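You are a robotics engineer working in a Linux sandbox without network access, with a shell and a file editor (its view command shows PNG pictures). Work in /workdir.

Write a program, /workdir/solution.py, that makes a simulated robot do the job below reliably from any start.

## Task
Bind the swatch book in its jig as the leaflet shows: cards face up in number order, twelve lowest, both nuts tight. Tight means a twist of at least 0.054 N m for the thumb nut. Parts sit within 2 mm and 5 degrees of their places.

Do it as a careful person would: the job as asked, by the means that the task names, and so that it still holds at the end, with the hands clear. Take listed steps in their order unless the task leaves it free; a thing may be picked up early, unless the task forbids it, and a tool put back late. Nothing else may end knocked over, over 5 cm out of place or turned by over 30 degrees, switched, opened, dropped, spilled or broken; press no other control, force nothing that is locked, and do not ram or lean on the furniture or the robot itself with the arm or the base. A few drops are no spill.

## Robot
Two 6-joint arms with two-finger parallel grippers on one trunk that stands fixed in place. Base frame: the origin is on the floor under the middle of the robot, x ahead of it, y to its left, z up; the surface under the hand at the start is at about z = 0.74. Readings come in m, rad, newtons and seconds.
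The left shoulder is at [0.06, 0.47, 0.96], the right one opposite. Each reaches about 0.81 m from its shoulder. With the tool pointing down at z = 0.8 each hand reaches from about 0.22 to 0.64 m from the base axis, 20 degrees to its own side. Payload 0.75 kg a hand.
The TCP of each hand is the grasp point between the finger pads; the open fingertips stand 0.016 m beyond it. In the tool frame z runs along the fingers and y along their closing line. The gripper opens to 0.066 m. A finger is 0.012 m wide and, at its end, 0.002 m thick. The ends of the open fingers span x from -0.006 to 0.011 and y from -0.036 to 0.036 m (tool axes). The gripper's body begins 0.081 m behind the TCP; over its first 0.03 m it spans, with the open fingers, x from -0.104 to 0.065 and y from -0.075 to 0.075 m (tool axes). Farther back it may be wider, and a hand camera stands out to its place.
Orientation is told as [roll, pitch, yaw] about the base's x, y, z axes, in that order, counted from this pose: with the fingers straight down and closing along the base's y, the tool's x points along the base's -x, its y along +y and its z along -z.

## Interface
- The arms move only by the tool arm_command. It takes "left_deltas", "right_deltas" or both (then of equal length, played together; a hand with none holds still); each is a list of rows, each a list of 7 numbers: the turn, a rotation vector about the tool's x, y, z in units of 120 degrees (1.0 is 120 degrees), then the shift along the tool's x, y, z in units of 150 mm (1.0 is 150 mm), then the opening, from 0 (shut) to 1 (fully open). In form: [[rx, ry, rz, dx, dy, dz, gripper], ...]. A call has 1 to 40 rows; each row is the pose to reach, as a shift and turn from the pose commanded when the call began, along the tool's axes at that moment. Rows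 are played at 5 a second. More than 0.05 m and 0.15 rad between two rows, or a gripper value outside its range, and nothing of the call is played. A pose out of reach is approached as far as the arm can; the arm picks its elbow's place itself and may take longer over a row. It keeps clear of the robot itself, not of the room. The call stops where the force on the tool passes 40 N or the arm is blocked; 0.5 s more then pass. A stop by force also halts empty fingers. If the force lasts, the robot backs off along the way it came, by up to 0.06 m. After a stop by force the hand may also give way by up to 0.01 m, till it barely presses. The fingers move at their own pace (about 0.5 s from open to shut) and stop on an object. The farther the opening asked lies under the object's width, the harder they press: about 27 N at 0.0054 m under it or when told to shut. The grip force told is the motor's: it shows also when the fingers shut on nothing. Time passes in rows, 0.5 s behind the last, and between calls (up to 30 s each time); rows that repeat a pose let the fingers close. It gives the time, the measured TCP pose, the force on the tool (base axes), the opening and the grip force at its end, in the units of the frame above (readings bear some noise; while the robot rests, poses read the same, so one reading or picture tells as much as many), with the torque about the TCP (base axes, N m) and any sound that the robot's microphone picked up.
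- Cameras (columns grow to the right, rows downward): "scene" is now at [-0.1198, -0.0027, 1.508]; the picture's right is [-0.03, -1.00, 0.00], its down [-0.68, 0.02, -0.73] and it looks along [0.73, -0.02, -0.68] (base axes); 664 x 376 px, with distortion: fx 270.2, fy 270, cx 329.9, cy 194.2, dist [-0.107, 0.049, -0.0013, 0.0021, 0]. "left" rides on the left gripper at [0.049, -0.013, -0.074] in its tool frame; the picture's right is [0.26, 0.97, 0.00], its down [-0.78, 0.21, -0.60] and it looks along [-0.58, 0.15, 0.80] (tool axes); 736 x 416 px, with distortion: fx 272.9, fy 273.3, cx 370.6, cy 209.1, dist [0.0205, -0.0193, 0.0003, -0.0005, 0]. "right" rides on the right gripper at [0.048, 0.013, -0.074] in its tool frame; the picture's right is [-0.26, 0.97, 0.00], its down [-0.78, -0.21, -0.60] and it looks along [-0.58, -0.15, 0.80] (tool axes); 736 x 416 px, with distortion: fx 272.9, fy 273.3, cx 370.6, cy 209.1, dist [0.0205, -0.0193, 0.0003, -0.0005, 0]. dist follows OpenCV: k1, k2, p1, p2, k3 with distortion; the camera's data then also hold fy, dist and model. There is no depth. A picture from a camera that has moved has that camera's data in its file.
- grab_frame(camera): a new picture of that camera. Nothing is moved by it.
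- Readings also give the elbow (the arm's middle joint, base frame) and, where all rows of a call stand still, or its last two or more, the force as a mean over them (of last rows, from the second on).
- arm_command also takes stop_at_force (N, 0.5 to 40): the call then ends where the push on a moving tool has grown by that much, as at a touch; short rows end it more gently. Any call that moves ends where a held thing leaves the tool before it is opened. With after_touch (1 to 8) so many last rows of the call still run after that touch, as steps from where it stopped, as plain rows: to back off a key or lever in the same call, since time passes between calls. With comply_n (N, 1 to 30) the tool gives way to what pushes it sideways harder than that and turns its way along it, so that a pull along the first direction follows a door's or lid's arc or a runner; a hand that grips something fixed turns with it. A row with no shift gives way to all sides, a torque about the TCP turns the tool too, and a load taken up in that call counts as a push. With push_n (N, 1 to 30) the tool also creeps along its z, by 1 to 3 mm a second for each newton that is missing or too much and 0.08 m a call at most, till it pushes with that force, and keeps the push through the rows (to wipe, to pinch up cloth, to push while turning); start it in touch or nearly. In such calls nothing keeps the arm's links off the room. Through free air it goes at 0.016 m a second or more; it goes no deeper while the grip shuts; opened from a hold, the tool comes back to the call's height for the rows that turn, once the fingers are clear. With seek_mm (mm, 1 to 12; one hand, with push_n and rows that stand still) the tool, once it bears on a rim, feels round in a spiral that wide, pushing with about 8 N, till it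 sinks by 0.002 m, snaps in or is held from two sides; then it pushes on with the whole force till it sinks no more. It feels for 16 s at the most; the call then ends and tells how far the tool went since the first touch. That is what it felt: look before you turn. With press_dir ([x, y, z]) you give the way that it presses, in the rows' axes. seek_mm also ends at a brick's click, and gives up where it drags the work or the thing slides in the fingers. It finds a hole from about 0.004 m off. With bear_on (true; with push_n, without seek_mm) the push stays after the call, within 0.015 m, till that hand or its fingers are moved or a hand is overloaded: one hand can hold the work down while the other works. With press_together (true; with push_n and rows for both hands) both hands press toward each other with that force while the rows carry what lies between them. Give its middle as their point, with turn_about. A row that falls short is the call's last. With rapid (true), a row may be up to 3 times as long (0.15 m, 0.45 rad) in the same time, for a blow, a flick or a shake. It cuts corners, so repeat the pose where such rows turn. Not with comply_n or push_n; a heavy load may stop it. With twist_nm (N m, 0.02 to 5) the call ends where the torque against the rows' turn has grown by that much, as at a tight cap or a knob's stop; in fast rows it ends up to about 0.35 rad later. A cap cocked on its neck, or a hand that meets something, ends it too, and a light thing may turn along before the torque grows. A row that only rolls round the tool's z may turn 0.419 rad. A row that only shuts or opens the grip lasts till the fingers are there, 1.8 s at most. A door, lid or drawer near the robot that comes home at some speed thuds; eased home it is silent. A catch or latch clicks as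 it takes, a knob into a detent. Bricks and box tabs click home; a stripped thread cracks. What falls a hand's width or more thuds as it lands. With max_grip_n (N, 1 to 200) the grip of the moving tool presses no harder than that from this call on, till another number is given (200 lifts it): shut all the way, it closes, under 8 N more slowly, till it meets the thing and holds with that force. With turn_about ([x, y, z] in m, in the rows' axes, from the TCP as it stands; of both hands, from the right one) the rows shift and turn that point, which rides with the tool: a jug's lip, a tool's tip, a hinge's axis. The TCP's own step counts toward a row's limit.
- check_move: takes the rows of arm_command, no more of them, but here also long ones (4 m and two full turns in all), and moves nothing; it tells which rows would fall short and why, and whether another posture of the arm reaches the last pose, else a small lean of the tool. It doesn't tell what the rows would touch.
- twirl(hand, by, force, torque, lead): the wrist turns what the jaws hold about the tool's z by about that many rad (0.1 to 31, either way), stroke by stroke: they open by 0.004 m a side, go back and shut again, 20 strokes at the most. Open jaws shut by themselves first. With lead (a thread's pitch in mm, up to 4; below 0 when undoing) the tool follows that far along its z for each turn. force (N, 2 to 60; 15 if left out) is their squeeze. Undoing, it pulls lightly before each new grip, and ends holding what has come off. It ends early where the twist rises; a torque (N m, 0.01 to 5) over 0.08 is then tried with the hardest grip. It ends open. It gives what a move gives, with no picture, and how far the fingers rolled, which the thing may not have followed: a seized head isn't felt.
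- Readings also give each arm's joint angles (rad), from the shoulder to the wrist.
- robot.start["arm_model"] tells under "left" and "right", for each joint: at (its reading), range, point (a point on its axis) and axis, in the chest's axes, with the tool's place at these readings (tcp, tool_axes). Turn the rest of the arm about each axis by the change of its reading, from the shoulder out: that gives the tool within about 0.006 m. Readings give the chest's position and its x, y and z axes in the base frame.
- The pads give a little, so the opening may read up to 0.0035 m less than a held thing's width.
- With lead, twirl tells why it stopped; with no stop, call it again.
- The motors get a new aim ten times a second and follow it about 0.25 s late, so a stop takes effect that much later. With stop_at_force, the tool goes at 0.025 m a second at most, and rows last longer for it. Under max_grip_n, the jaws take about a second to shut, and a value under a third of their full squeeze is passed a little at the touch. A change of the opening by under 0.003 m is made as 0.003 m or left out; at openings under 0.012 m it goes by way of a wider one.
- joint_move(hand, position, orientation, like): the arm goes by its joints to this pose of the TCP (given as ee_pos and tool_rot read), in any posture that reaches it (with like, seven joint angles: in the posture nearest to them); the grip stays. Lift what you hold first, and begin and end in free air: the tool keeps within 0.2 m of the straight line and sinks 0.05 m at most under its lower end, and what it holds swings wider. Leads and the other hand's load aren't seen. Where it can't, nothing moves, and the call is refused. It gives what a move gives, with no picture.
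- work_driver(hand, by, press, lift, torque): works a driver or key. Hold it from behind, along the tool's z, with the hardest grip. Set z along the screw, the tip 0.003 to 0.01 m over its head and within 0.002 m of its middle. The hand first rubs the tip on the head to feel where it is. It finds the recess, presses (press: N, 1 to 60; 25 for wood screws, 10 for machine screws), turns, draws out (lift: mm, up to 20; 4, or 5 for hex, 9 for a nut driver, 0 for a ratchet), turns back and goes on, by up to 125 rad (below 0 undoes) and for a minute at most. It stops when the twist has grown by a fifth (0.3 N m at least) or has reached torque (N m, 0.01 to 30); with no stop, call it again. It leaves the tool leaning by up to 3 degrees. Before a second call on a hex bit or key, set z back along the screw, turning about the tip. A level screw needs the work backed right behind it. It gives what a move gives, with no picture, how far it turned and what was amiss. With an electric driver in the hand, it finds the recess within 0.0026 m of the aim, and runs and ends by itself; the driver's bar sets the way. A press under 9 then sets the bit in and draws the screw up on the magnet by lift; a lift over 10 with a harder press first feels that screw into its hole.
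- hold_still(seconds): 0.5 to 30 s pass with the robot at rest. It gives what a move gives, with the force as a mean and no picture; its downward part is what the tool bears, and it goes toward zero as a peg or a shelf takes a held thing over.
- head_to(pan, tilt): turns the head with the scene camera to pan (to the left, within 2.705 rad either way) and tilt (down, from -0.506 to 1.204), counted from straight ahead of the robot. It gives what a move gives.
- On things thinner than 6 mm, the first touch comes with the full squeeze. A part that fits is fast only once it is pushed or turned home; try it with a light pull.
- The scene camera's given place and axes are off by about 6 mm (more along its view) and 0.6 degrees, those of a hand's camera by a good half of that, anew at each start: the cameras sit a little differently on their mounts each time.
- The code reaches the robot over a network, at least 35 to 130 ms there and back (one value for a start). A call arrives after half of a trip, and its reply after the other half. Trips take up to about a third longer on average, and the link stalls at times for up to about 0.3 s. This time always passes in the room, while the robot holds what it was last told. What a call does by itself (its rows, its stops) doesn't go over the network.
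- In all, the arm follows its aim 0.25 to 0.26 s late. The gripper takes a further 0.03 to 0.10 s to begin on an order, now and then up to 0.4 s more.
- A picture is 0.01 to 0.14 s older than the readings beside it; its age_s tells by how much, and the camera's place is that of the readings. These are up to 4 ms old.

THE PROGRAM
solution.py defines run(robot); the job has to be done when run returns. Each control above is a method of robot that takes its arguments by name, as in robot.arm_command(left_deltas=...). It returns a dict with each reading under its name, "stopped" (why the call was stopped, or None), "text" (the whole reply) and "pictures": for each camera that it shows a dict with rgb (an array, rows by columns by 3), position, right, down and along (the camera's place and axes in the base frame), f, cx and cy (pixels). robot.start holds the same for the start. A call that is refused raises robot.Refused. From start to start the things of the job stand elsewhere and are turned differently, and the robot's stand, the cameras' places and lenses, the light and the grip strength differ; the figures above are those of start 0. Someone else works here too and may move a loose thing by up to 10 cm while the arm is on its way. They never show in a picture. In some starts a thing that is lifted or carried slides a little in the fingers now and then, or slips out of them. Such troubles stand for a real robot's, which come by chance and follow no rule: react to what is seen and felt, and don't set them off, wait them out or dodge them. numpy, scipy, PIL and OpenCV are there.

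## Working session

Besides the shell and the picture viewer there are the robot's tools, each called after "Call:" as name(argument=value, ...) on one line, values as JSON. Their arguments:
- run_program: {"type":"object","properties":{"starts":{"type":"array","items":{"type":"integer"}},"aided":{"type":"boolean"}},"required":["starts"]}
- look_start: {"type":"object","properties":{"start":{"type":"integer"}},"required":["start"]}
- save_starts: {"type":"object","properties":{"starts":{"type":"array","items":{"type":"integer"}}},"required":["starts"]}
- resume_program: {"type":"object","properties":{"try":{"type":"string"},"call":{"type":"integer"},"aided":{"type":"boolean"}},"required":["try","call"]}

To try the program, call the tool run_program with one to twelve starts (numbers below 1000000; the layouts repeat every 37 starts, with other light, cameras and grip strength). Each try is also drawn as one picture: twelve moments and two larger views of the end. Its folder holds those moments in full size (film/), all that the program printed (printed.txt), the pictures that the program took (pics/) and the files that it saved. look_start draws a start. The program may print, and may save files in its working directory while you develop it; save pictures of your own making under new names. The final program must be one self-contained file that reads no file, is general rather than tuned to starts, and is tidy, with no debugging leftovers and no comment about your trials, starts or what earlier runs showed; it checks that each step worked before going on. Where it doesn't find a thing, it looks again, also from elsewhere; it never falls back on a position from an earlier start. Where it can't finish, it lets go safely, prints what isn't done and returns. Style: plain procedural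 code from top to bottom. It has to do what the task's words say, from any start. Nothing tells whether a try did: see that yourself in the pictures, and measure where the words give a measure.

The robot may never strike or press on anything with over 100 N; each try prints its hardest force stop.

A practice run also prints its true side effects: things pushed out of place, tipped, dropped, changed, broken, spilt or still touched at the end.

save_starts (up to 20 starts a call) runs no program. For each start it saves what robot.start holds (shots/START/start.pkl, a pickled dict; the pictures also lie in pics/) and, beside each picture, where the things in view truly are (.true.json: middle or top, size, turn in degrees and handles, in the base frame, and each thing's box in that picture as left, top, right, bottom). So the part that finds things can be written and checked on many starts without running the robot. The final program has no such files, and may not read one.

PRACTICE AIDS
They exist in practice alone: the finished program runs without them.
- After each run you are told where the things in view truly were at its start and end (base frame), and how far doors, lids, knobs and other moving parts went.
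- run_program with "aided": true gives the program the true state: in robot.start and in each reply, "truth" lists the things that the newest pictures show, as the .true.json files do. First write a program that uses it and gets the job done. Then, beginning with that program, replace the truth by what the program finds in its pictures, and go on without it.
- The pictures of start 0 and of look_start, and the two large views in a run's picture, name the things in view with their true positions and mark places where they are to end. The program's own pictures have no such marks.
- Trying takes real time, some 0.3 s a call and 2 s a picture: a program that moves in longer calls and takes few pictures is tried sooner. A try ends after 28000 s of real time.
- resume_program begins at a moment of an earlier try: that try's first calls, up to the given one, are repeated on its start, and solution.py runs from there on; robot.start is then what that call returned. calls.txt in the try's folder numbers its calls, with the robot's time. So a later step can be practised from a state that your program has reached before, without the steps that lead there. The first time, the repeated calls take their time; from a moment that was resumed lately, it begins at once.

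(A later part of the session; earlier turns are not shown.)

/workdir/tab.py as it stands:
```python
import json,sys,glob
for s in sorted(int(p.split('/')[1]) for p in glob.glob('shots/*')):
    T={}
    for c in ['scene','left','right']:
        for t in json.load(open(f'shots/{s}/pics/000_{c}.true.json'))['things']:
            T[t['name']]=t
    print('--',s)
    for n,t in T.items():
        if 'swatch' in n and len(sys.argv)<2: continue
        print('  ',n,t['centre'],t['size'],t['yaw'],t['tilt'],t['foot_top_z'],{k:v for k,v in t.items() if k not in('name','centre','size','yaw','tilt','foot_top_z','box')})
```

```bash
cd /workdir/runs/004_start0; ls . pics; cat calls.txt | cut -c1-200 | head -40; cut -c1-420 printed.txt
```

```text
.:
calls.txt
film
film.png
log.pkl
pics
printed.txt
solution.py

pics:
000_left.json
000_left.png
000_right.json
000_right.png
000_scene.json
000_scene.png
003_scene.json
003_scene.png
005_right.json
005_right.png
007_right.json
007_right.png
010_right.json
010_right.png
013_right.json
013_right.png
016_right.json
016_right.png
018_right.json
018_right.png
020_right.json
020_right.png
022_right.json
022_right.png
025_right.json
025_right.png
027_right.json
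027_right.png
030_right.json
030_right.png
1 2.6 s arm_command
2 5.0 s arm_command
3 5.1 s grab_frame
4 7.7 s arm_command
5 7.8 s grab_frame
6 9.2 s arm_command
7 9.3 s grab_frame
8 10.9 s arm_command
9 11.0 s grab_frame
10 13.0 s arm_command
11 14.6 s arm_command
12 14.7 s grab_frame
13 18.1 s arm_command
14 18.2 s grab_frame
15 19.2 s arm_command
16 19.3 s grab_frame
17 20.3 s arm_command
18 20.4 s grab_frame
19 22.1 s arm_command
20 22.2 s grab_frame
21 24.2 s arm_command
22 24.3 s grab_frame
23 27.8 s arm_command
24 27.9 s grab_frame
25 29.4 s arm_command
26 29.5 s grab_frame
27 29.6 s check_move
/workdir/runs/004_start0 ['.link', 'solution.py', 'printed.txt', 'pics'] ['Refused', 'start']
real 1.12 cmd [0.35 0.4  1.  ] read [0.3501, 0.3991, 0.9993] rot err [-0.29  0.4   0.12] [6.8, -2.7, 1.0] 2.6 None []
t: 2.6
left_ee_pos: [0.3501, 0.3991, 0.9993]
left_tool_rot: [-0.005, 0.007, 0.002]
left_force: [6.8, -2.7, 1.0]
left_ft_torque: [0.09, 0.06, 0.12]
left_opening: 0.066
left_gripper_force: 0.1
left_joint angles: [0.236, -0.171, 0.0, 1.967, 0.007, 1.353, 0.234]
left_elbow: [0.067, 0.468, 1.2659]
right_ee_pos: [0.3198, -0.1498, 1.0186]
right_tool_rot: [-0.014, 0.008, 0.005]
right_force: [0.2, 1.8, 0.4]
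right_ft_torque: [-0.01, 0.08, 0.03]
right_opening: 0.066
right_gripper_force: 0.0
right_joint angles: [0.89, 0.195, 0.0, 1.457, -0.002, 1.506, 0.885]
right_elbow: [0.133, -0.38, 1.2431]
left joints allow a turn about the tool's z of: [3.142, -2.793]
chest position: [0.0001, -0.0002, 0.96]
chest axes: [[1.0, 0.0, 0.0], [0.0, 1.0, 0.0], [0.0, 0.0, 1.0]]
head pan, tilt: [-0.031, 0.75]
real 1.02 cmd [ 0.35 -0.4   1.  ] read [0.3511, -0.3995, 0.998] rot err [ 0.29  0.52 -0.06] [6.0, 1.7, 1.3] 5.0 None []
pic scene 0.56 None ['stopped', 'text', 'taken', 'truth', 'pictures']
taken
real 1.29 cmd [ 0.55 -0.2   1.  ] read [0.5463, -0.2017, 0.9973] rot err [ 0.2   0.86 -0.29] [-7.5, -5.3, -1.3] 7.7 None []
pic right 0.64 None ['stopped', 'text', 'taken', 'truth', 'pictures']
real 0.64 cmd [ 0.63 -0.17  0.92] read [0.6262, -0.1669, 0.9161] rot err [ 0.27  0.52 -0.17] [-12.5, -7.1, -1.5] 9.2 None []
pic right 0.49 None ['stopped', 'text', 'taken', 'truth', 'pictures']
real 0.78 cmd [ 0.63 -0.12  1.03] read [0.6294, -0.1207, 1.0276] rot err [ 0.44  0.91 -0.17] [-12.7, -8.9, -3.9] 10.9 None []
pic right 0.63 None ['stopped', 'text', 'taken', 'truth', 'pictures']
real 0.9 cmd [ 0.45 -0.12  0.95] read [0.4526, -0.1184, 0.9408] rot err [-0.63  0.69  0.18] [10.4, 9.8, 0.0] 13.0 None []
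real 0.71 cmd [ 0.47 -0.1   0.83] read [0.4702, -0.1021, 0.8297] rot err [-0.29  0.46  0.17] [-8.7, -8.6, 2.0] 14.6 None []
pic right 0.71 None ['stopped', 'text', 'taken', 'truth', 'pictures']
real 1.43 cmd [ 0.47 -0.12  0.83] read [0.4675, -0.1183, 0.8198] rot err [-0.51  0.92 -0.22] [7.1, 6.5, -3.1] 18.1 None []
pic right 0.72 None ['stopped', 'text', 'taken', 'truth', 'pictures']
real 0.48 cmd [ 0.47 -0.12  0.83] read [0.467, -0.1188, 0.82] rot err [-0.57  1.09 -0.11] [6.1, 6.2, -1.7] 19.2 None []
pic right 0.49 None ['stopped', 'text', 'taken', 'truth', 'pictures']
real 0.47 cmd [ 0.47 -0.12  0.83] read [0.4674, -0.119, 0.8201] rot err [-0.63  0.86  0.01] [9.5, 7.9, -2.2] 20.3 None []
pic right 0.49 None ['stopped', 'text', 'taken', 'truth', 'pictures']
real 0.83 cmd [ 0.34 -0.12  0.8 ] read [0.3406, -0.1202, 0.7954] rot err [-0.4   0.74  0.01] [6.0, 5.7, -4.1] 22.1 None []
pic right 0.56 None ['stopped', 'text', 'taken', 'truth', 'pictures']
real 0.89 cmd [ 0.415 -0.29   0.8  ] read [0.4146, -0.2871, 0.7965] rot err [ 0.23  0.69 -0.22] [5.8, 3.1, -3.0] 24.2 None []
pic right 0.71 None ['stopped', 'text', 'taken', 'truth', 'pictures']
real 1.51 cmd [ 0.6  -0.38  0.9 ] read [0.5977, -0.3776, 0.897] rot err [0.8  0.52 0.4 ] [-13.2, -2.6, -1.3] 27.8 None []
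pic right 0.57 None ['stopped', 'text', 'taken', 'truth', 'pictures']
real 0.72 cmd [ 0.68 -0.38  0.84] read [0.6801, -0.3771, 0.8407] rot err [ 0.85  0.34 -0.05] [1.0, 0.2, 2.0] 29.4 None []
pic right 0.64 None ['stopped', 'text', 'taken', 'truth', 'pictures']
{'stopped': None, 'text': 'right hand would fall short: row 1 (row 1: joint 2 at its end (1 is at the shoulder); short by 0.097 m and 0.0 rad; no clear posture reaches the last pose from here)', 'right hand would fall short': 'row 1 (row 1: joint 2 at its end (1 is at the shoulder); short by 0.097 m and 0.0 rad; no clear posture reaches the last pose from here)', 'truth': [{'name': 'binding jig', 'centre': [0.485, -0
```

```bash
cd /workdir; cat > mont.py <<'E'
import sys,numpy as np,cv2
from PIL import Image
# mont.py out cols scale files...
out,cols,sc=sys.argv[1],int(sys.argv[2]),float(sys.argv[3])
ims=[]
for f in sys.argv[4:]:
    im=np.array(Image.open(f).convert('RGB'))
    if ('left' in f or 'right' in f) and 'film' not in f and 'dbg' not in f: im=im[::-1,::-1]
    im=cv2.resize(im,None,fx=sc,fy=sc,interpolation=cv2.INTER_CUBIC if sc>1 else cv2.INTER_AREA)
    cv2.putText(im,f.split('/')[-1][:-4],(4,14),0,0.5,(255,0,255),1)
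    ims.append(im)
H=max(i.shape[0] for i in ims);W=max(i.shape[1] for i in ims)
rows=(len(ims)+cols-1)//cols
M=np.zeros((rows*H,cols*W,3),np.uint8)
for k,i in enumerate(ims): M[k//cols*H:k//cols*H+i.shape[0],k%cols*W:k%cols*W+i.shape[1]]=i
Image.fromarray(M).save(out)
E
P=runs/004_start0/pics; python3 mont.py pics/m.png 1 2 $P/007_right.png $P/010_right.png;  python3 mont.py pics/m2.png 2 1.25 $P/016_right.png $P/018_right.png $P/020_right.png $P/022_right.png $P/025_right.png $P/027_right.png $P/030_right.png $P/013_right.png; ls $P
```

```text
000_left.json
000_left.png
000_right.json
000_right.png
000_scene.json
000_scene.png
003_scene.json
003_scene.png
005_right.json
005_right.png
007_right.json
007_right.png
010_right.json
010_right.png
013_right.json
013_right.png
016_right.json
016_right.png
018_right.json
018_right.png
020_right.json
020_right.png
022_right.json
022_right.png
025_right.json
025_right.png
027_right.json
027_right.png
030_right.json
030_right.png
```

View /workdir/pics/m.png

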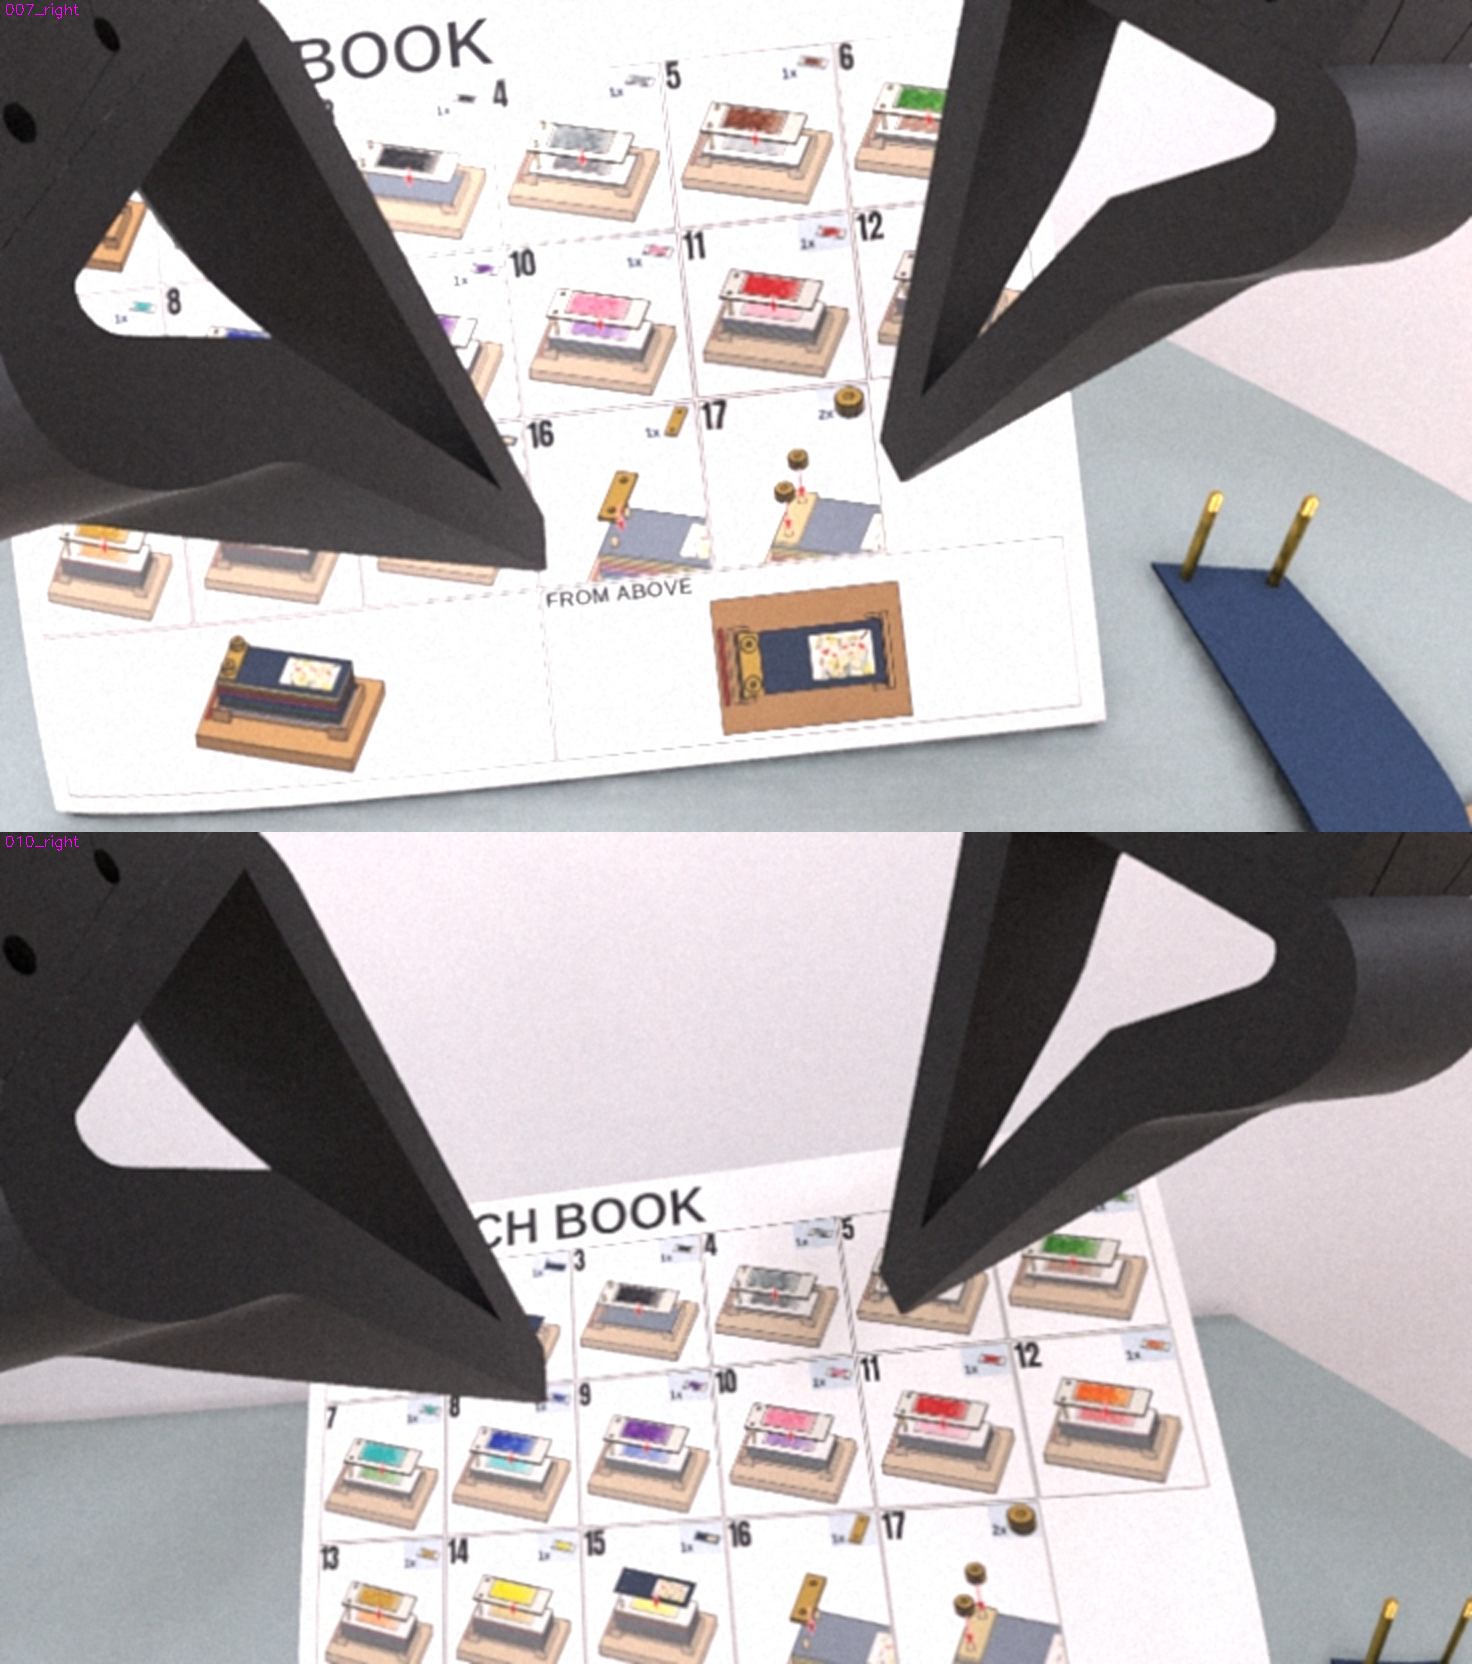

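View /workdir/pics/m2.png

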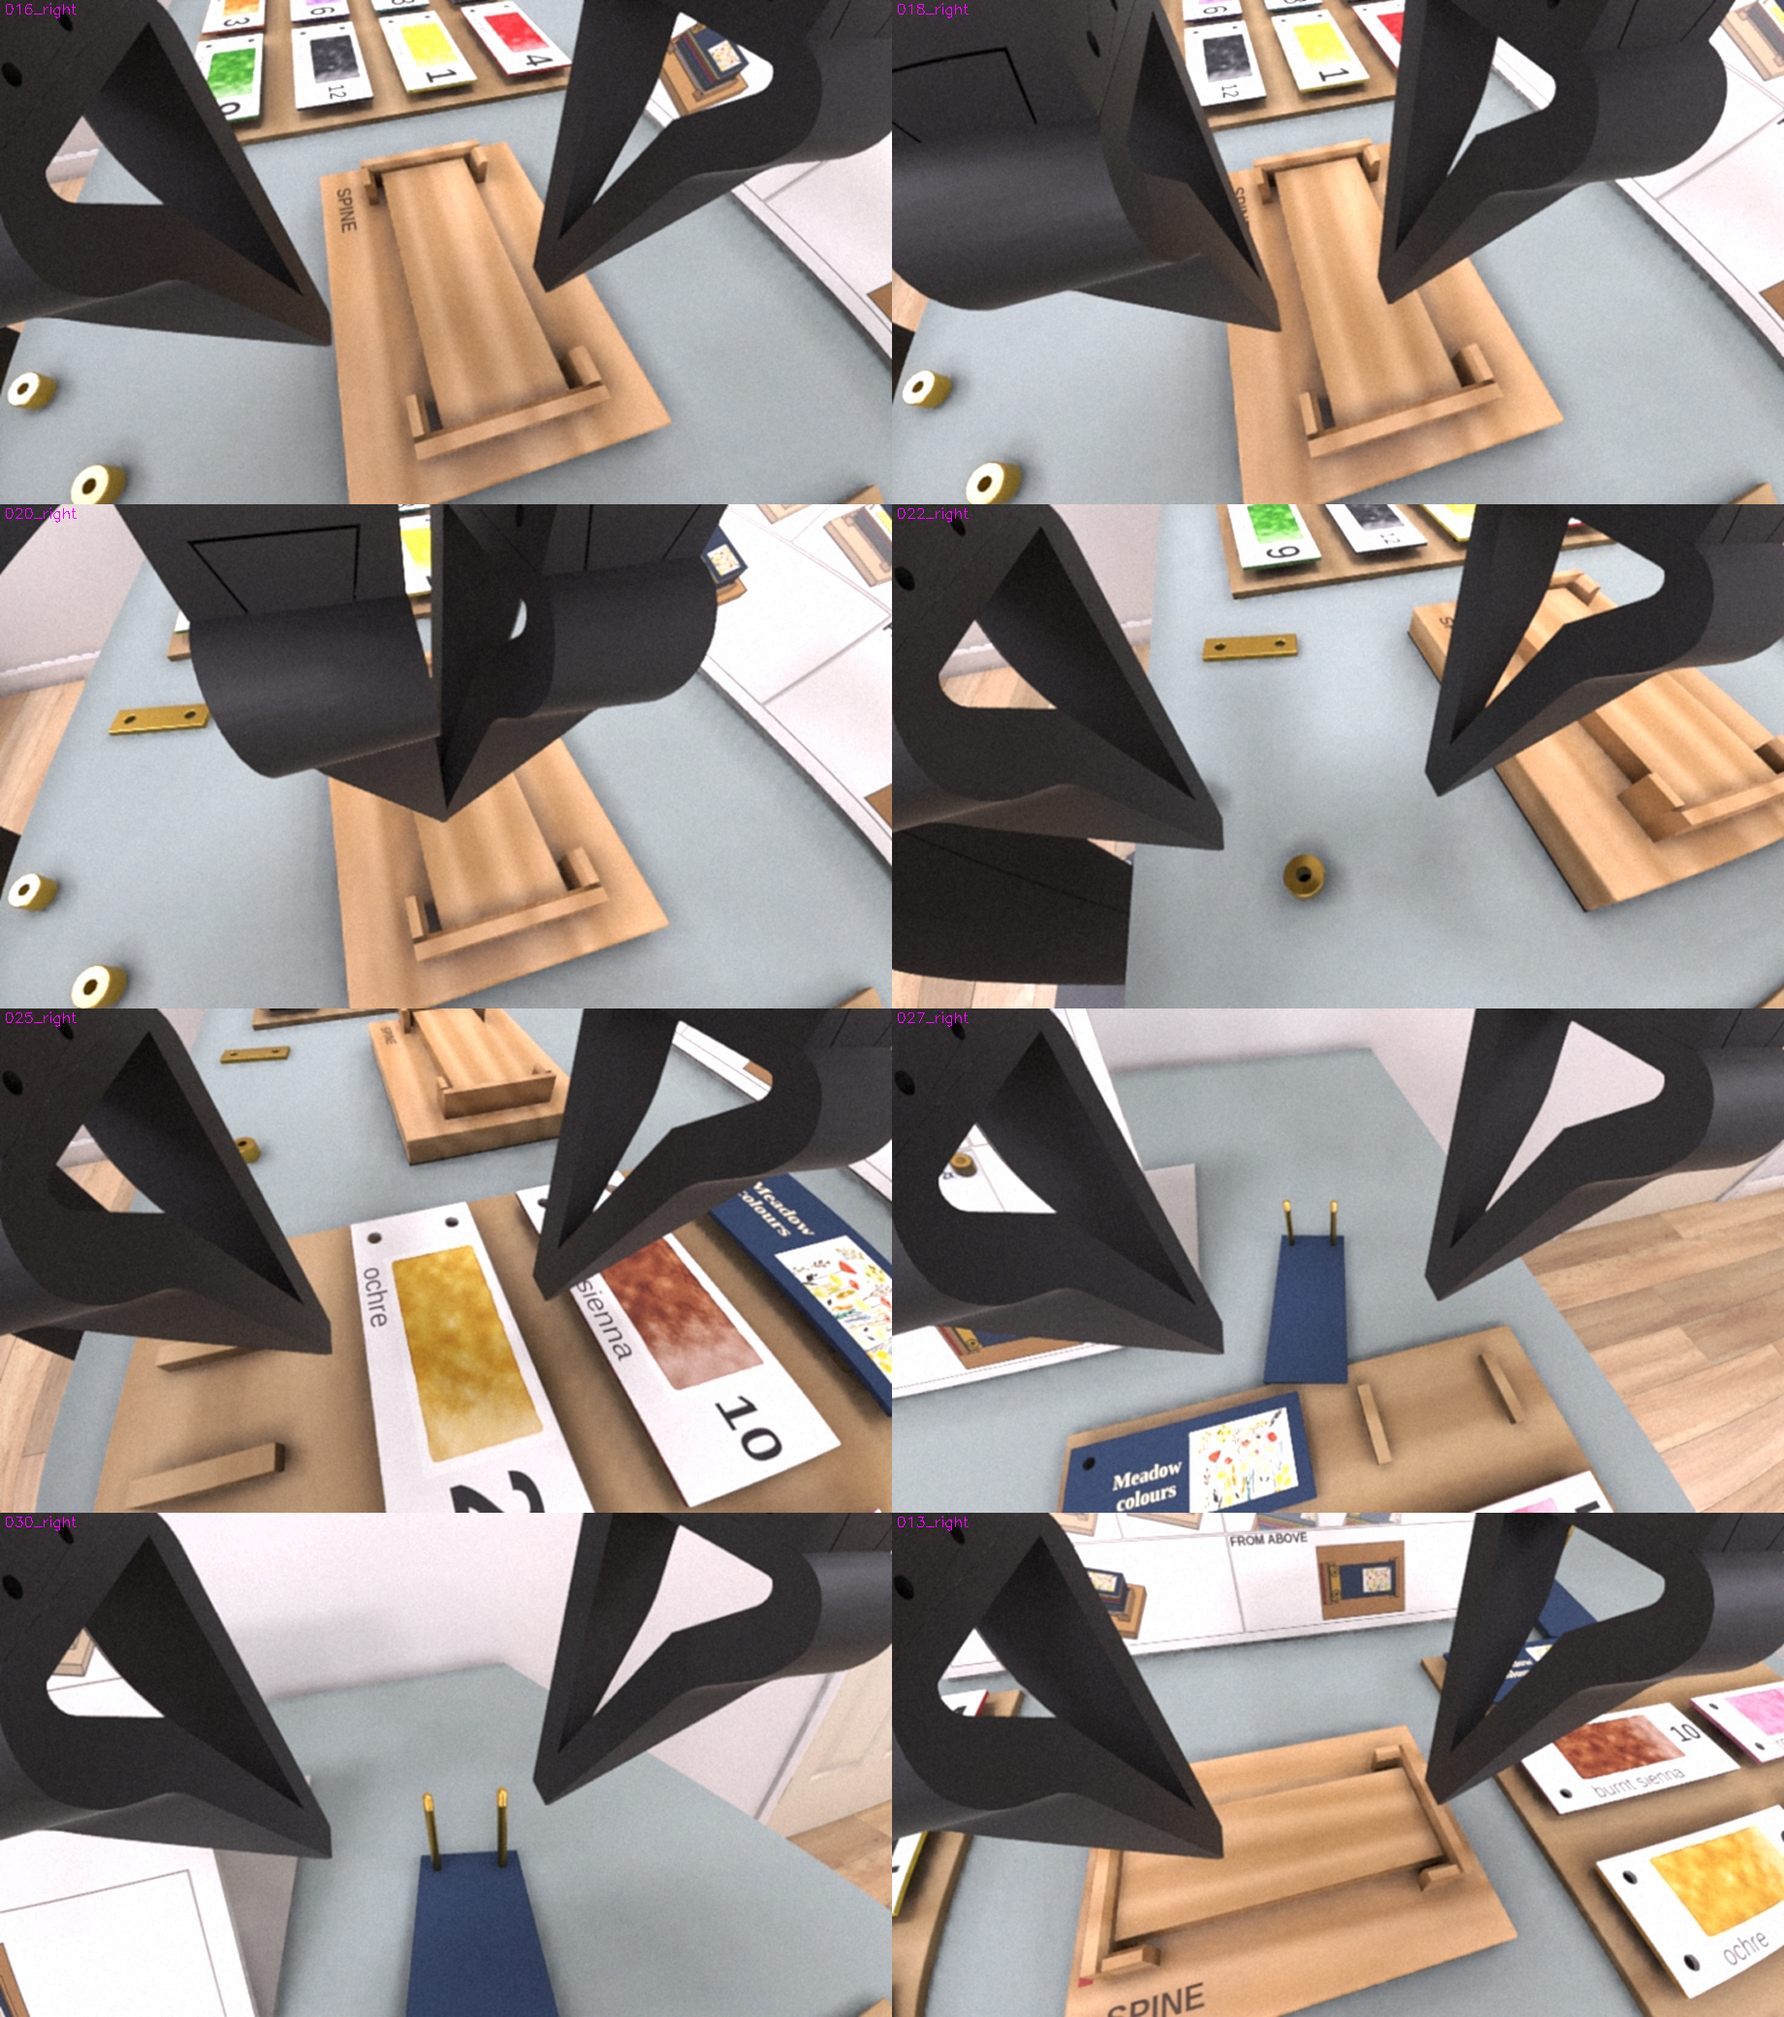

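```bash
cd /workdir
cat > solution.py <<'E'
import numpy as np, time, os, pickle
from scipy.spatial.transform import Rotation as Rot
D0=np.diag([-1.,1,-1])
def Rof(rpy): return Rot.from_euler('xyz',rpy).as_matrix()@D0
def run(robot):
    st=robot.start
    cmd={s:[np.array(st[s+'_ee_pos']),Rof(st[s+'_tool_rot'])] for s in('left','right')}
    op={'left':1.,'right':1.}
    log=[]; last=[st]
    def go(s,p,R,g=None,step=0.03,**k):
        p0,R0=cmd[s]
        d=R0.T@(np.array(p)-p0); w=Rot.from_matrix(R0.T@R).as_rotvec()
        n=int(max(np.linalg.norm(d)/step,np.linalg.norm(w)/0.12))+1
        if g is not None: op[s]=g
        rows=[[*(w*(i+1)/n/np.radians(120)),*(d*(i+1)/n/0.15),op[s]] for i in range(n)]
        r=robot.arm_command(**{s+'_deltas':rows},**k)
        cmd[s]=[np.array(p,float),R]
        print(s,'cmd',np.round(p,4),'read',r[s+'_ee_pos'],'rot err',np.round(np.degrees(Rot.from_matrix(Rof(r[s+'_tool_rot'])@R.T).as_rotvec()),2),r[s+'_force'],r['t'],r['stopped'])
        if r['stopped']: cmd[s]=[np.array(r[s+'_ee_pos']),Rof(r[s+'_tool_rot'])]
        log.append(('move',s,np.array(p,float),R,r)); last[0]=r
        return r
    def pic(c):
        r=robot.grab_frame(camera=c); log.append(('pic',c,last[0],r)); return r
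    def O(yaw,lean,tilt=0): return Rot.from_euler('x',np.radians(lean)).as_matrix()@Rot.from_euler('y',np.radians(tilt)).as_matrix()@Rof([0,0,np.radians(yaw)])
    T={t['name']:t for t in st['truth']}
    rng=np.random.default_rng(1)
    go('right',[0.3,-0.35,1.0],O(0,0))
    for s,sg,cs in(('left',1,['sap green','lamp black','lemon yellow','violet','orange','turquoise']),('right',-1,['ochre','burnt sienna','ultramarine','rose'])):
        for k in range(24):
            c=np.array(T[cs[k%len(cs)]+' swatch card']['centre'])
            yaw=-90+rng.uniform(-20,20) if k<16 else rng.uniform(-60,60)
            lean=-sg*rng.uniform(-5,30)
            p=c+[rng.uniform(-.01,.01),0.04,rng.uniform(0.06,0.12)]
            go(s,p,O(yaw,lean,rng.uniform(-8,5)),1.0); pic(s)
            if k in(2,7): pic('scene')
        go(s,[0.3,sg*0.35,1.0],O(0,0))
    j=np.array(T['binding jig']['centre'])
    # push jig along +y
    go('right',[j[0],j[1]-0.103,0.85],O(0,0),0.0)
    go('right',[j[0],j[1]-0.103,0.80],O(0,0),0.0);pic('scene')
    go('right',[j[0],j[1]-0.103,0.766],O(0,0),0.0,step=0.005,stop_at_force=10);pic('right')
    r=go('right',[j[0],j[1]-0.06,0.766],O(0,0),0.0,step=0.004,stop_at_force=22);pic('right');pic('scene')
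    print(r['text'])
    go('right',[j[0],j[1]-0.11,0.85],O(0,0),0.0)
    # push right board along -y from its inner edge
    c=np.array(T['ochre swatch card']['centre'])
    go('right',[c[0]-0.08,c[1]+0.105,0.80],O(0,0),0.0)
    go('right',[c[0]-0.08,c[1]+0.105,0.745],O(0,0),0.0,step=0.005,stop_at_force=8);pic('right')
    p=cmd['right'][0]
    r=go('right',[p[0],p[1]-0.05,p[2]+0.002],O(0,0),0.0,step=0.004,stop_at_force=22);pic('right');pic('scene')
    go('right',[p[0],p[1],0.85],O(0,0),0.0)
    pickle.dump(log,open('log.pkl','wb'))
E
```

```text
(no output)
```

Call:
run_program(starts=[0,4], aided=true)

```text
start 0: the program ran to its end; ended at 128 s after 119 calls; force stops 0; side effects: none; picture: runs/005_start0/film.png
truly, at the start (base frame, m): binding jig middle [0.485, -0.09, 0.757], turned -90.0 degrees; back cover middle [0.675, -0.383, 0.77], turned 165.0 degrees; lemon yellow swatch card middle [0.523, 0.137, 0.755], turned -90.0 degrees; ochre swatch card middle [0.415, -0.293, 0.755], turned -91.0 degrees; orange swatch card middle [0.358, 0.286, 0.755], turned -90.0 degrees; scarlet swatch card middle [0.605, 0.138, 0.755], turned -90.0 degrees; rose swatch card middle [0.495, -0.444, 0.755], turned -91.0 degrees; violet swatch card middle [0.44, 0.287, 0.755], turned -90.0 degrees; ultramarine swatch card middle [0.413, -0.443, 0.755], turned -91.0 degrees; turquoise swatch card middle [0.522, 0.287, 0.755], turned -90.0 degrees; sap green swatch card middle [0.359, 0.136, 0.755], turned -90.0 degrees; burnt sienna swatch card middle [0.497, -0.294, 0.755], turned -91.0 degrees; slate grey swatch card middle [0.604, 0.288, 0.755], turned -90.0 degrees; lamp black swatch card middle [0.441, 0.137, 0.755], turned -90.0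 degrees; front cover middle [0.579, -0.295, 0.755], turned -91.0 degrees; spine bar middle [0.326, 0.004, 0.742], turned -99.0 degrees
truly, at the end (base frame, m): binding jig middle [0.488, -0.078, 0.757], turned -89.0 degrees; back cover middle [0.684, -0.385, 0.77], turned 167.0 degrees; lemon yellow swatch card middle [0.523, 0.137, 0.755], turned -90.0 degrees; ochre swatch card middle [0.419, -0.31, 0.755], turned -87.0 degrees; orange swatch card middle [0.358, 0.286, 0.755], turned -90.0 degrees; scarlet swatch card middle [0.605, 0.138, 0.755], turned -90.0 degrees; rose swatch card middle [0.508, -0.455, 0.755], turned -87.0 degrees; violet swatch card middle [0.44, 0.287, 0.755], turned -90.0 degrees; ultramarine swatch card middle [0.426, -0.46, 0.755], turned -87.0 degrees; turquoise swatch card middle [0.522, 0.287, 0.755], turned -90.0 degrees; sap green swatch card middle [0.359, 0.136, 0.755], turned -90.0 degrees; burnt sienna swatch card middle [0.501, -0.306, 0.755], turned -87.0 degrees; slate grey swatch card middle [0.604, 0.288, 0.755], turned -90.0 degrees; lamp black swatch card middle [0.441, 0.137, 0.755], turned -90.0 degrees; front cover middle [0.582, -0.301, 0.755], turned -87.0 degrees; spine bar middle [0.326, 0.004, 0.742], turned -99.0 degrees
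  0.8178] read [0.4881, -0.2542, 0.8193] rot err [ 0.55  0.61 -0.9 ] [-6.5, -3.1, 1.2] 99.9 None
right cmd [ 0.412  -0.403   0.8724] read [0.4135, -0.4009, 0.867] rot err [0.8  0.67 0.45] [6.7, -0.2, -2.8] 102.6 None
right cmd [ 0.5019 -0.404   0.8713] read [0.4968, -0.3991, 0.8699] rot err [0.63 0.69 0.01] [-6.4, 1.2, 1.0] 105.5 None
right cmd [ 0.3  -0.35  1.  ] read [0.3027, -0.3486, 0.9981] rot err [0.69 0.4  0.28] [4.2, 2.0, -0.9] 108.1 None
right cmd [ 0.485 -0.193  0.85 ] read [0.4839, -0.195, 0.8506] rot err [ 0.29  0.52 -0.12] [-6.6, -4.7, 0.1] 110.7 None
right cmd [ 0.485 -0.193  0.8  ] read [0.4864, -0.192, 0.8051] rot err [ 0.63 -0.   -0.23] [1.0, 0.3, 2.2] 111.7 None
right cmd [ 0.485 -0.193  0.766] read [0.4869, -0.191, 0.7696] rot err [ 0.52  0.11 -0.23] [-0.4, -1.2, 3.1] 113.8 None
right cmd [ 0.485 -0.15   0.766] read [0.4914, -0.1621, 0.7698] rot err [-0.17  0.23 -0.97] [-10.4, -11.2, 6.6] 116.7 None
t: 116.7
left_ee_pos: [0.2987, 0.3487, 0.9992]
left_tool_rot: [-0.007, -0.002, 0.0]
left_force: [1.2, 0.1, 0.1]
left_ft_torque: [-0.04, -0.03, -0.06]
left_opening: 0.066
left_gripper_force: 0.1
left_joint angles: [0.466, -0.281, 0.0, 2.072, 0.007, 1.346, 0.464]
left_elbow: [0.0368, 0.482, 1.2649]
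right_ee_pos: [0.4914, -0.1621, 0.7698]
right_tool_rot: [-0.003, 0.004, -0.017]
right_force: [-10.4, -11.2, 6.6]
right_ft_torque: [0.07, -0.05, 0.14]
right_opening: 0.0
right_gripper_force: 20.9
right_joint angles: [0.62, 0.86, 0.0, 1.199, 0.0, 1.089, 0.637]
right_elbow: [0.277, -0.3149, 1.1099]
right joints allow a turn about the tool's z of: [2.269, -3.665]
chest position: [0.0, -0.0003, 0.96]
chest axes: [[1.0, 0.0, 0.0001], [0.0, 1.0, 0.0001], [-0.0001, -0.0001, 1.0]]
head pan, tilt: [-0.031, 0.75]
right cmd [ 0.485 -0.2    0.85 ] read [0.4844, -0.1989, 0.8417] rot err [-0.11  0.8  -0.17] [8.8, 6.0, -1.4] 118.3 None
right cmd [ 0.335 -0.188  0.8  ] read [0.3356, -0.1877, 0.7975] rot err [-0.23  0.63 -0.11] [5.1, 4.8, -3.6] 120.1 None
right cmd [ 0.335 -0.188  0.745] read [0.3376, -0.1857, 0.7562] rot err [ 0.17  0.11 -0.11] [-2.2, -2.5, 1.3] 123.3 stopped in row 12 (right hand): the force on the tool changed by as much as was asked; the commanded pose now lies on the row's line, as far along as the tool got
right cmd [ 0.3376 -0.2357  0.7582] read [0.3342, -0.2313, 0.7566] rot err [0.17 0.29 0.17] [2.3, 5.6, -1.6] 126.6 None
right cmd [ 0.3376 -0.1857  0.85  ] read [0.3338, -0.1889, 0.8415] rot err [-0.8   0.92  0.12] [0.3, 0.1, -4.2] 128.3 None

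start 4: the program ran to its end; ended at 134 s after 119 calls; force stops 0; side effects: none; picture: runs/005_start4/film.png
truly, at the start (base frame, m): binding jig middle [0.435, 0.01, 0.757], turned -90.0 degrees; back cover middle [0.497, -0.42, 0.771], turned -172.0 degrees; lemon yellow swatch card middle [0.466, 0.203, 0.755], turned -93.0 degrees; ochre swatch card middle [0.368, -0.172, 0.755], turned -92.0 degrees; orange swatch card middle [0.309, 0.361, 0.755], turned -93.0 degrees; scarlet swatch card middle [0.547, 0.199, 0.755], turned -93.0 degrees; rose swatch card middle [0.443, -0.324, 0.755], turned -92.0 degrees; violet swatch card middle [0.391, 0.357, 0.755], turned -93.0 degrees; ultramarine swatch card middle [0.362, -0.322, 0.755], turned -92.0 degrees; turquoise swatch card middle [0.473, 0.353, 0.755], turned -93.0 degrees; sap green swatch card middle [0.302, 0.211, 0.755], turned -93.0 degrees; burnt sienna swatch card middle [0.45, -0.176, 0.755], turned -92.0 degrees; slate grey swatch card middle [0.555, 0.349, 0.755], turned -93.0 degrees; lamp black swatch card middle [0.384, 0.207, 0.755], turned -93.0 degrees; front cover middle [0.532, -0.179, 0.755], turned -92.0 degrees; spine bar middle [0.616, -0.299, 0.742], turned 38.0 degrees
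truly, at the end (base frame, m): binding jig middle [0.439, 0.027, 0.757], turned -89.0 degrees; back cover middle [0.516, -0.428, 0.771], turned -169.0 degrees; lemon yellow swatch card middle [0.466, 0.203, 0.755], turned -93.0 degrees; ochre swatch card middle [0.373, -0.189, 0.755], turned -89.0 degrees; orange swatch card middle [0.309, 0.361, 0.755], turned -93.0 degrees; scarlet swatch card middle [0.547, 0.199, 0.755], turned -93.0 degrees; rose swatch card middle [0.457, -0.336, 0.755], turned -89.0 degrees; violet swatch card middle [0.391, 0.357, 0.755], turned -93.0 degrees; ultramarine swatch card middle [0.376, -0.339, 0.755], turned -89.0 degrees; turquoise swatch card middle [0.473, 0.353, 0.755], turned -93.0 degrees; sap green swatch card middle [0.302, 0.211, 0.755], turned -93.0 degrees; burnt sienna swatch card middle [0.455, -0.187, 0.755], turned -89.0 degrees; slate grey swatch card middle [0.555, 0.349, 0.755], turned -93.0 degrees; lamp black swatch card middle [0.384, 0.207, 0.755], turned -93.0 degrees; front cover middle [0.537, -0.186, 0.755], turned -89.0 degrees; thumb nut middle [0.292, -0.128, 0.751], turned 49.0 degrees
8178] read [0.4415, -0.1387, 0.8195] rot err [ 0.25  0.46 -1.06] [-5.5, -5.3, 1.3] 105.0 None
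right cmd [ 0.361  -0.282   0.8724] read [0.3615, -0.2791, 0.8692] rot err [0.43 0.15 0.8 ] [5.6, 3.0, -1.6] 107.7 None
right cmd [ 0.4499 -0.284   0.8713] read [0.4456, -0.282, 0.8713] rot err [0.52 0.76 0.16] [-6.1, -2.1, 1.6] 110.8 None
right cmd [ 0.3  -0.35  1.  ] read [0.3021, -0.3493, 0.9979] rot err [ 0.8  -0.29  0.12] [4.2, 1.2, 0.8] 113.0 None
right cmd [ 0.435 -0.093  0.85 ] read [0.434, -0.0947, 0.8509] rot err [0.11 0.29 0.23] [-7.4, -7.5, 1.3] 115.8 None
right cmd [ 0.435 -0.093  0.8  ] read [0.4378, -0.0908, 0.8059] rot err [ 0.63 -0.17  0.17] [1.1, 1.4, 2.8] 117.0 None
right cmd [ 0.435 -0.093  0.766] read [0.4375, -0.091, 0.7711] rot err [ 0.52 -0.11  0.17] [-1.0, -1.1, 2.5] 119.2 None
right cmd [ 0.435 -0.05   0.766] read [0.4442, -0.059, 0.7709] rot err [-0.29  0.   -0.57] [-9.0, -13.2, 5.8] 122.2 None
t: 122.2
left_ee_pos: [0.2994, 0.3501, 1.0005]
left_tool_rot: [-0.012, -0.004, 0.002]
left_force: [0.8, -0.3, -0.6]
left_ft_torque: [-0.02, 0.01, -0.02]
left_opening: 0.0661
left_gripper_force: 0.1
left_joint angles: [0.457, -0.283, 0.0, 2.072, 0.01, 1.347, 0.456]
left_elbow: [0.036, 0.482, 1.265]
right_ee_pos: [0.4442, -0.059, 0.7709]
right_tool_rot: [-0.005, 0.0, -0.01]
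right_force: [-9.0, -13.2, 5.8]
right_ft_torque: [0.09, -0.06, 0.11]
right_opening: 0.0
right_gripper_force: 21.1
right_joint angles: [0.82, 0.984, 0.0, 0.949, -0.003, 1.213, 0.831]
right_elbow: [0.2529, -0.2632, 1.077]
right joints allow a turn about the tool's z of: [2.094, -3.84]
chest position: [-0.0002, -0.0002, 0.9602]
chest axes: [[1.0, 0.0, 0.0001], [0.0, 1.0, 0.0001], [-0.0001, -0.0001, 1.0]]
head pan, tilt: [0.031, 0.916]
right cmd [ 0.435 -0.1    0.85 ] read [0.4333, -0.0965, 0.8411] rot err [-0.4   0.52 -0.11] [8.7, 7.7, -2.3] 124.0 None
right cmd [ 0.288 -0.067  0.8  ] read [0.2886, -0.0682, 0.795] rot err [-0.69  0.17  0.23] [4.1, 8.0, -3.1] 125.8 None
right cmd [ 0.288 -0.067  0.745] read [0.29, -0.0658, 0.7564] rot err [ 0.11 -0.29  0.11] [-0.9, -0.7, 0.2] 129.1 stopped in row 12 (right hand): the force on the tool changed by as much as was asked; the commanded pose now lies on the row's line, as far along as the tool got
right cmd [ 0.29   -0.1158  0.7584] read [0.2857, -0.1113, 0.7567] rot err [-0.11  0.11  0.17] [1.7, 7.5, -1.8] 132.4 None
right cmd [ 0.29   -0.0658  0.85  ] read [0.2895, -0.0728, 0.8383] rot err [-1.32  0.69 -0.11] [1.7, 0.0, -3.6] 134.2 None
```

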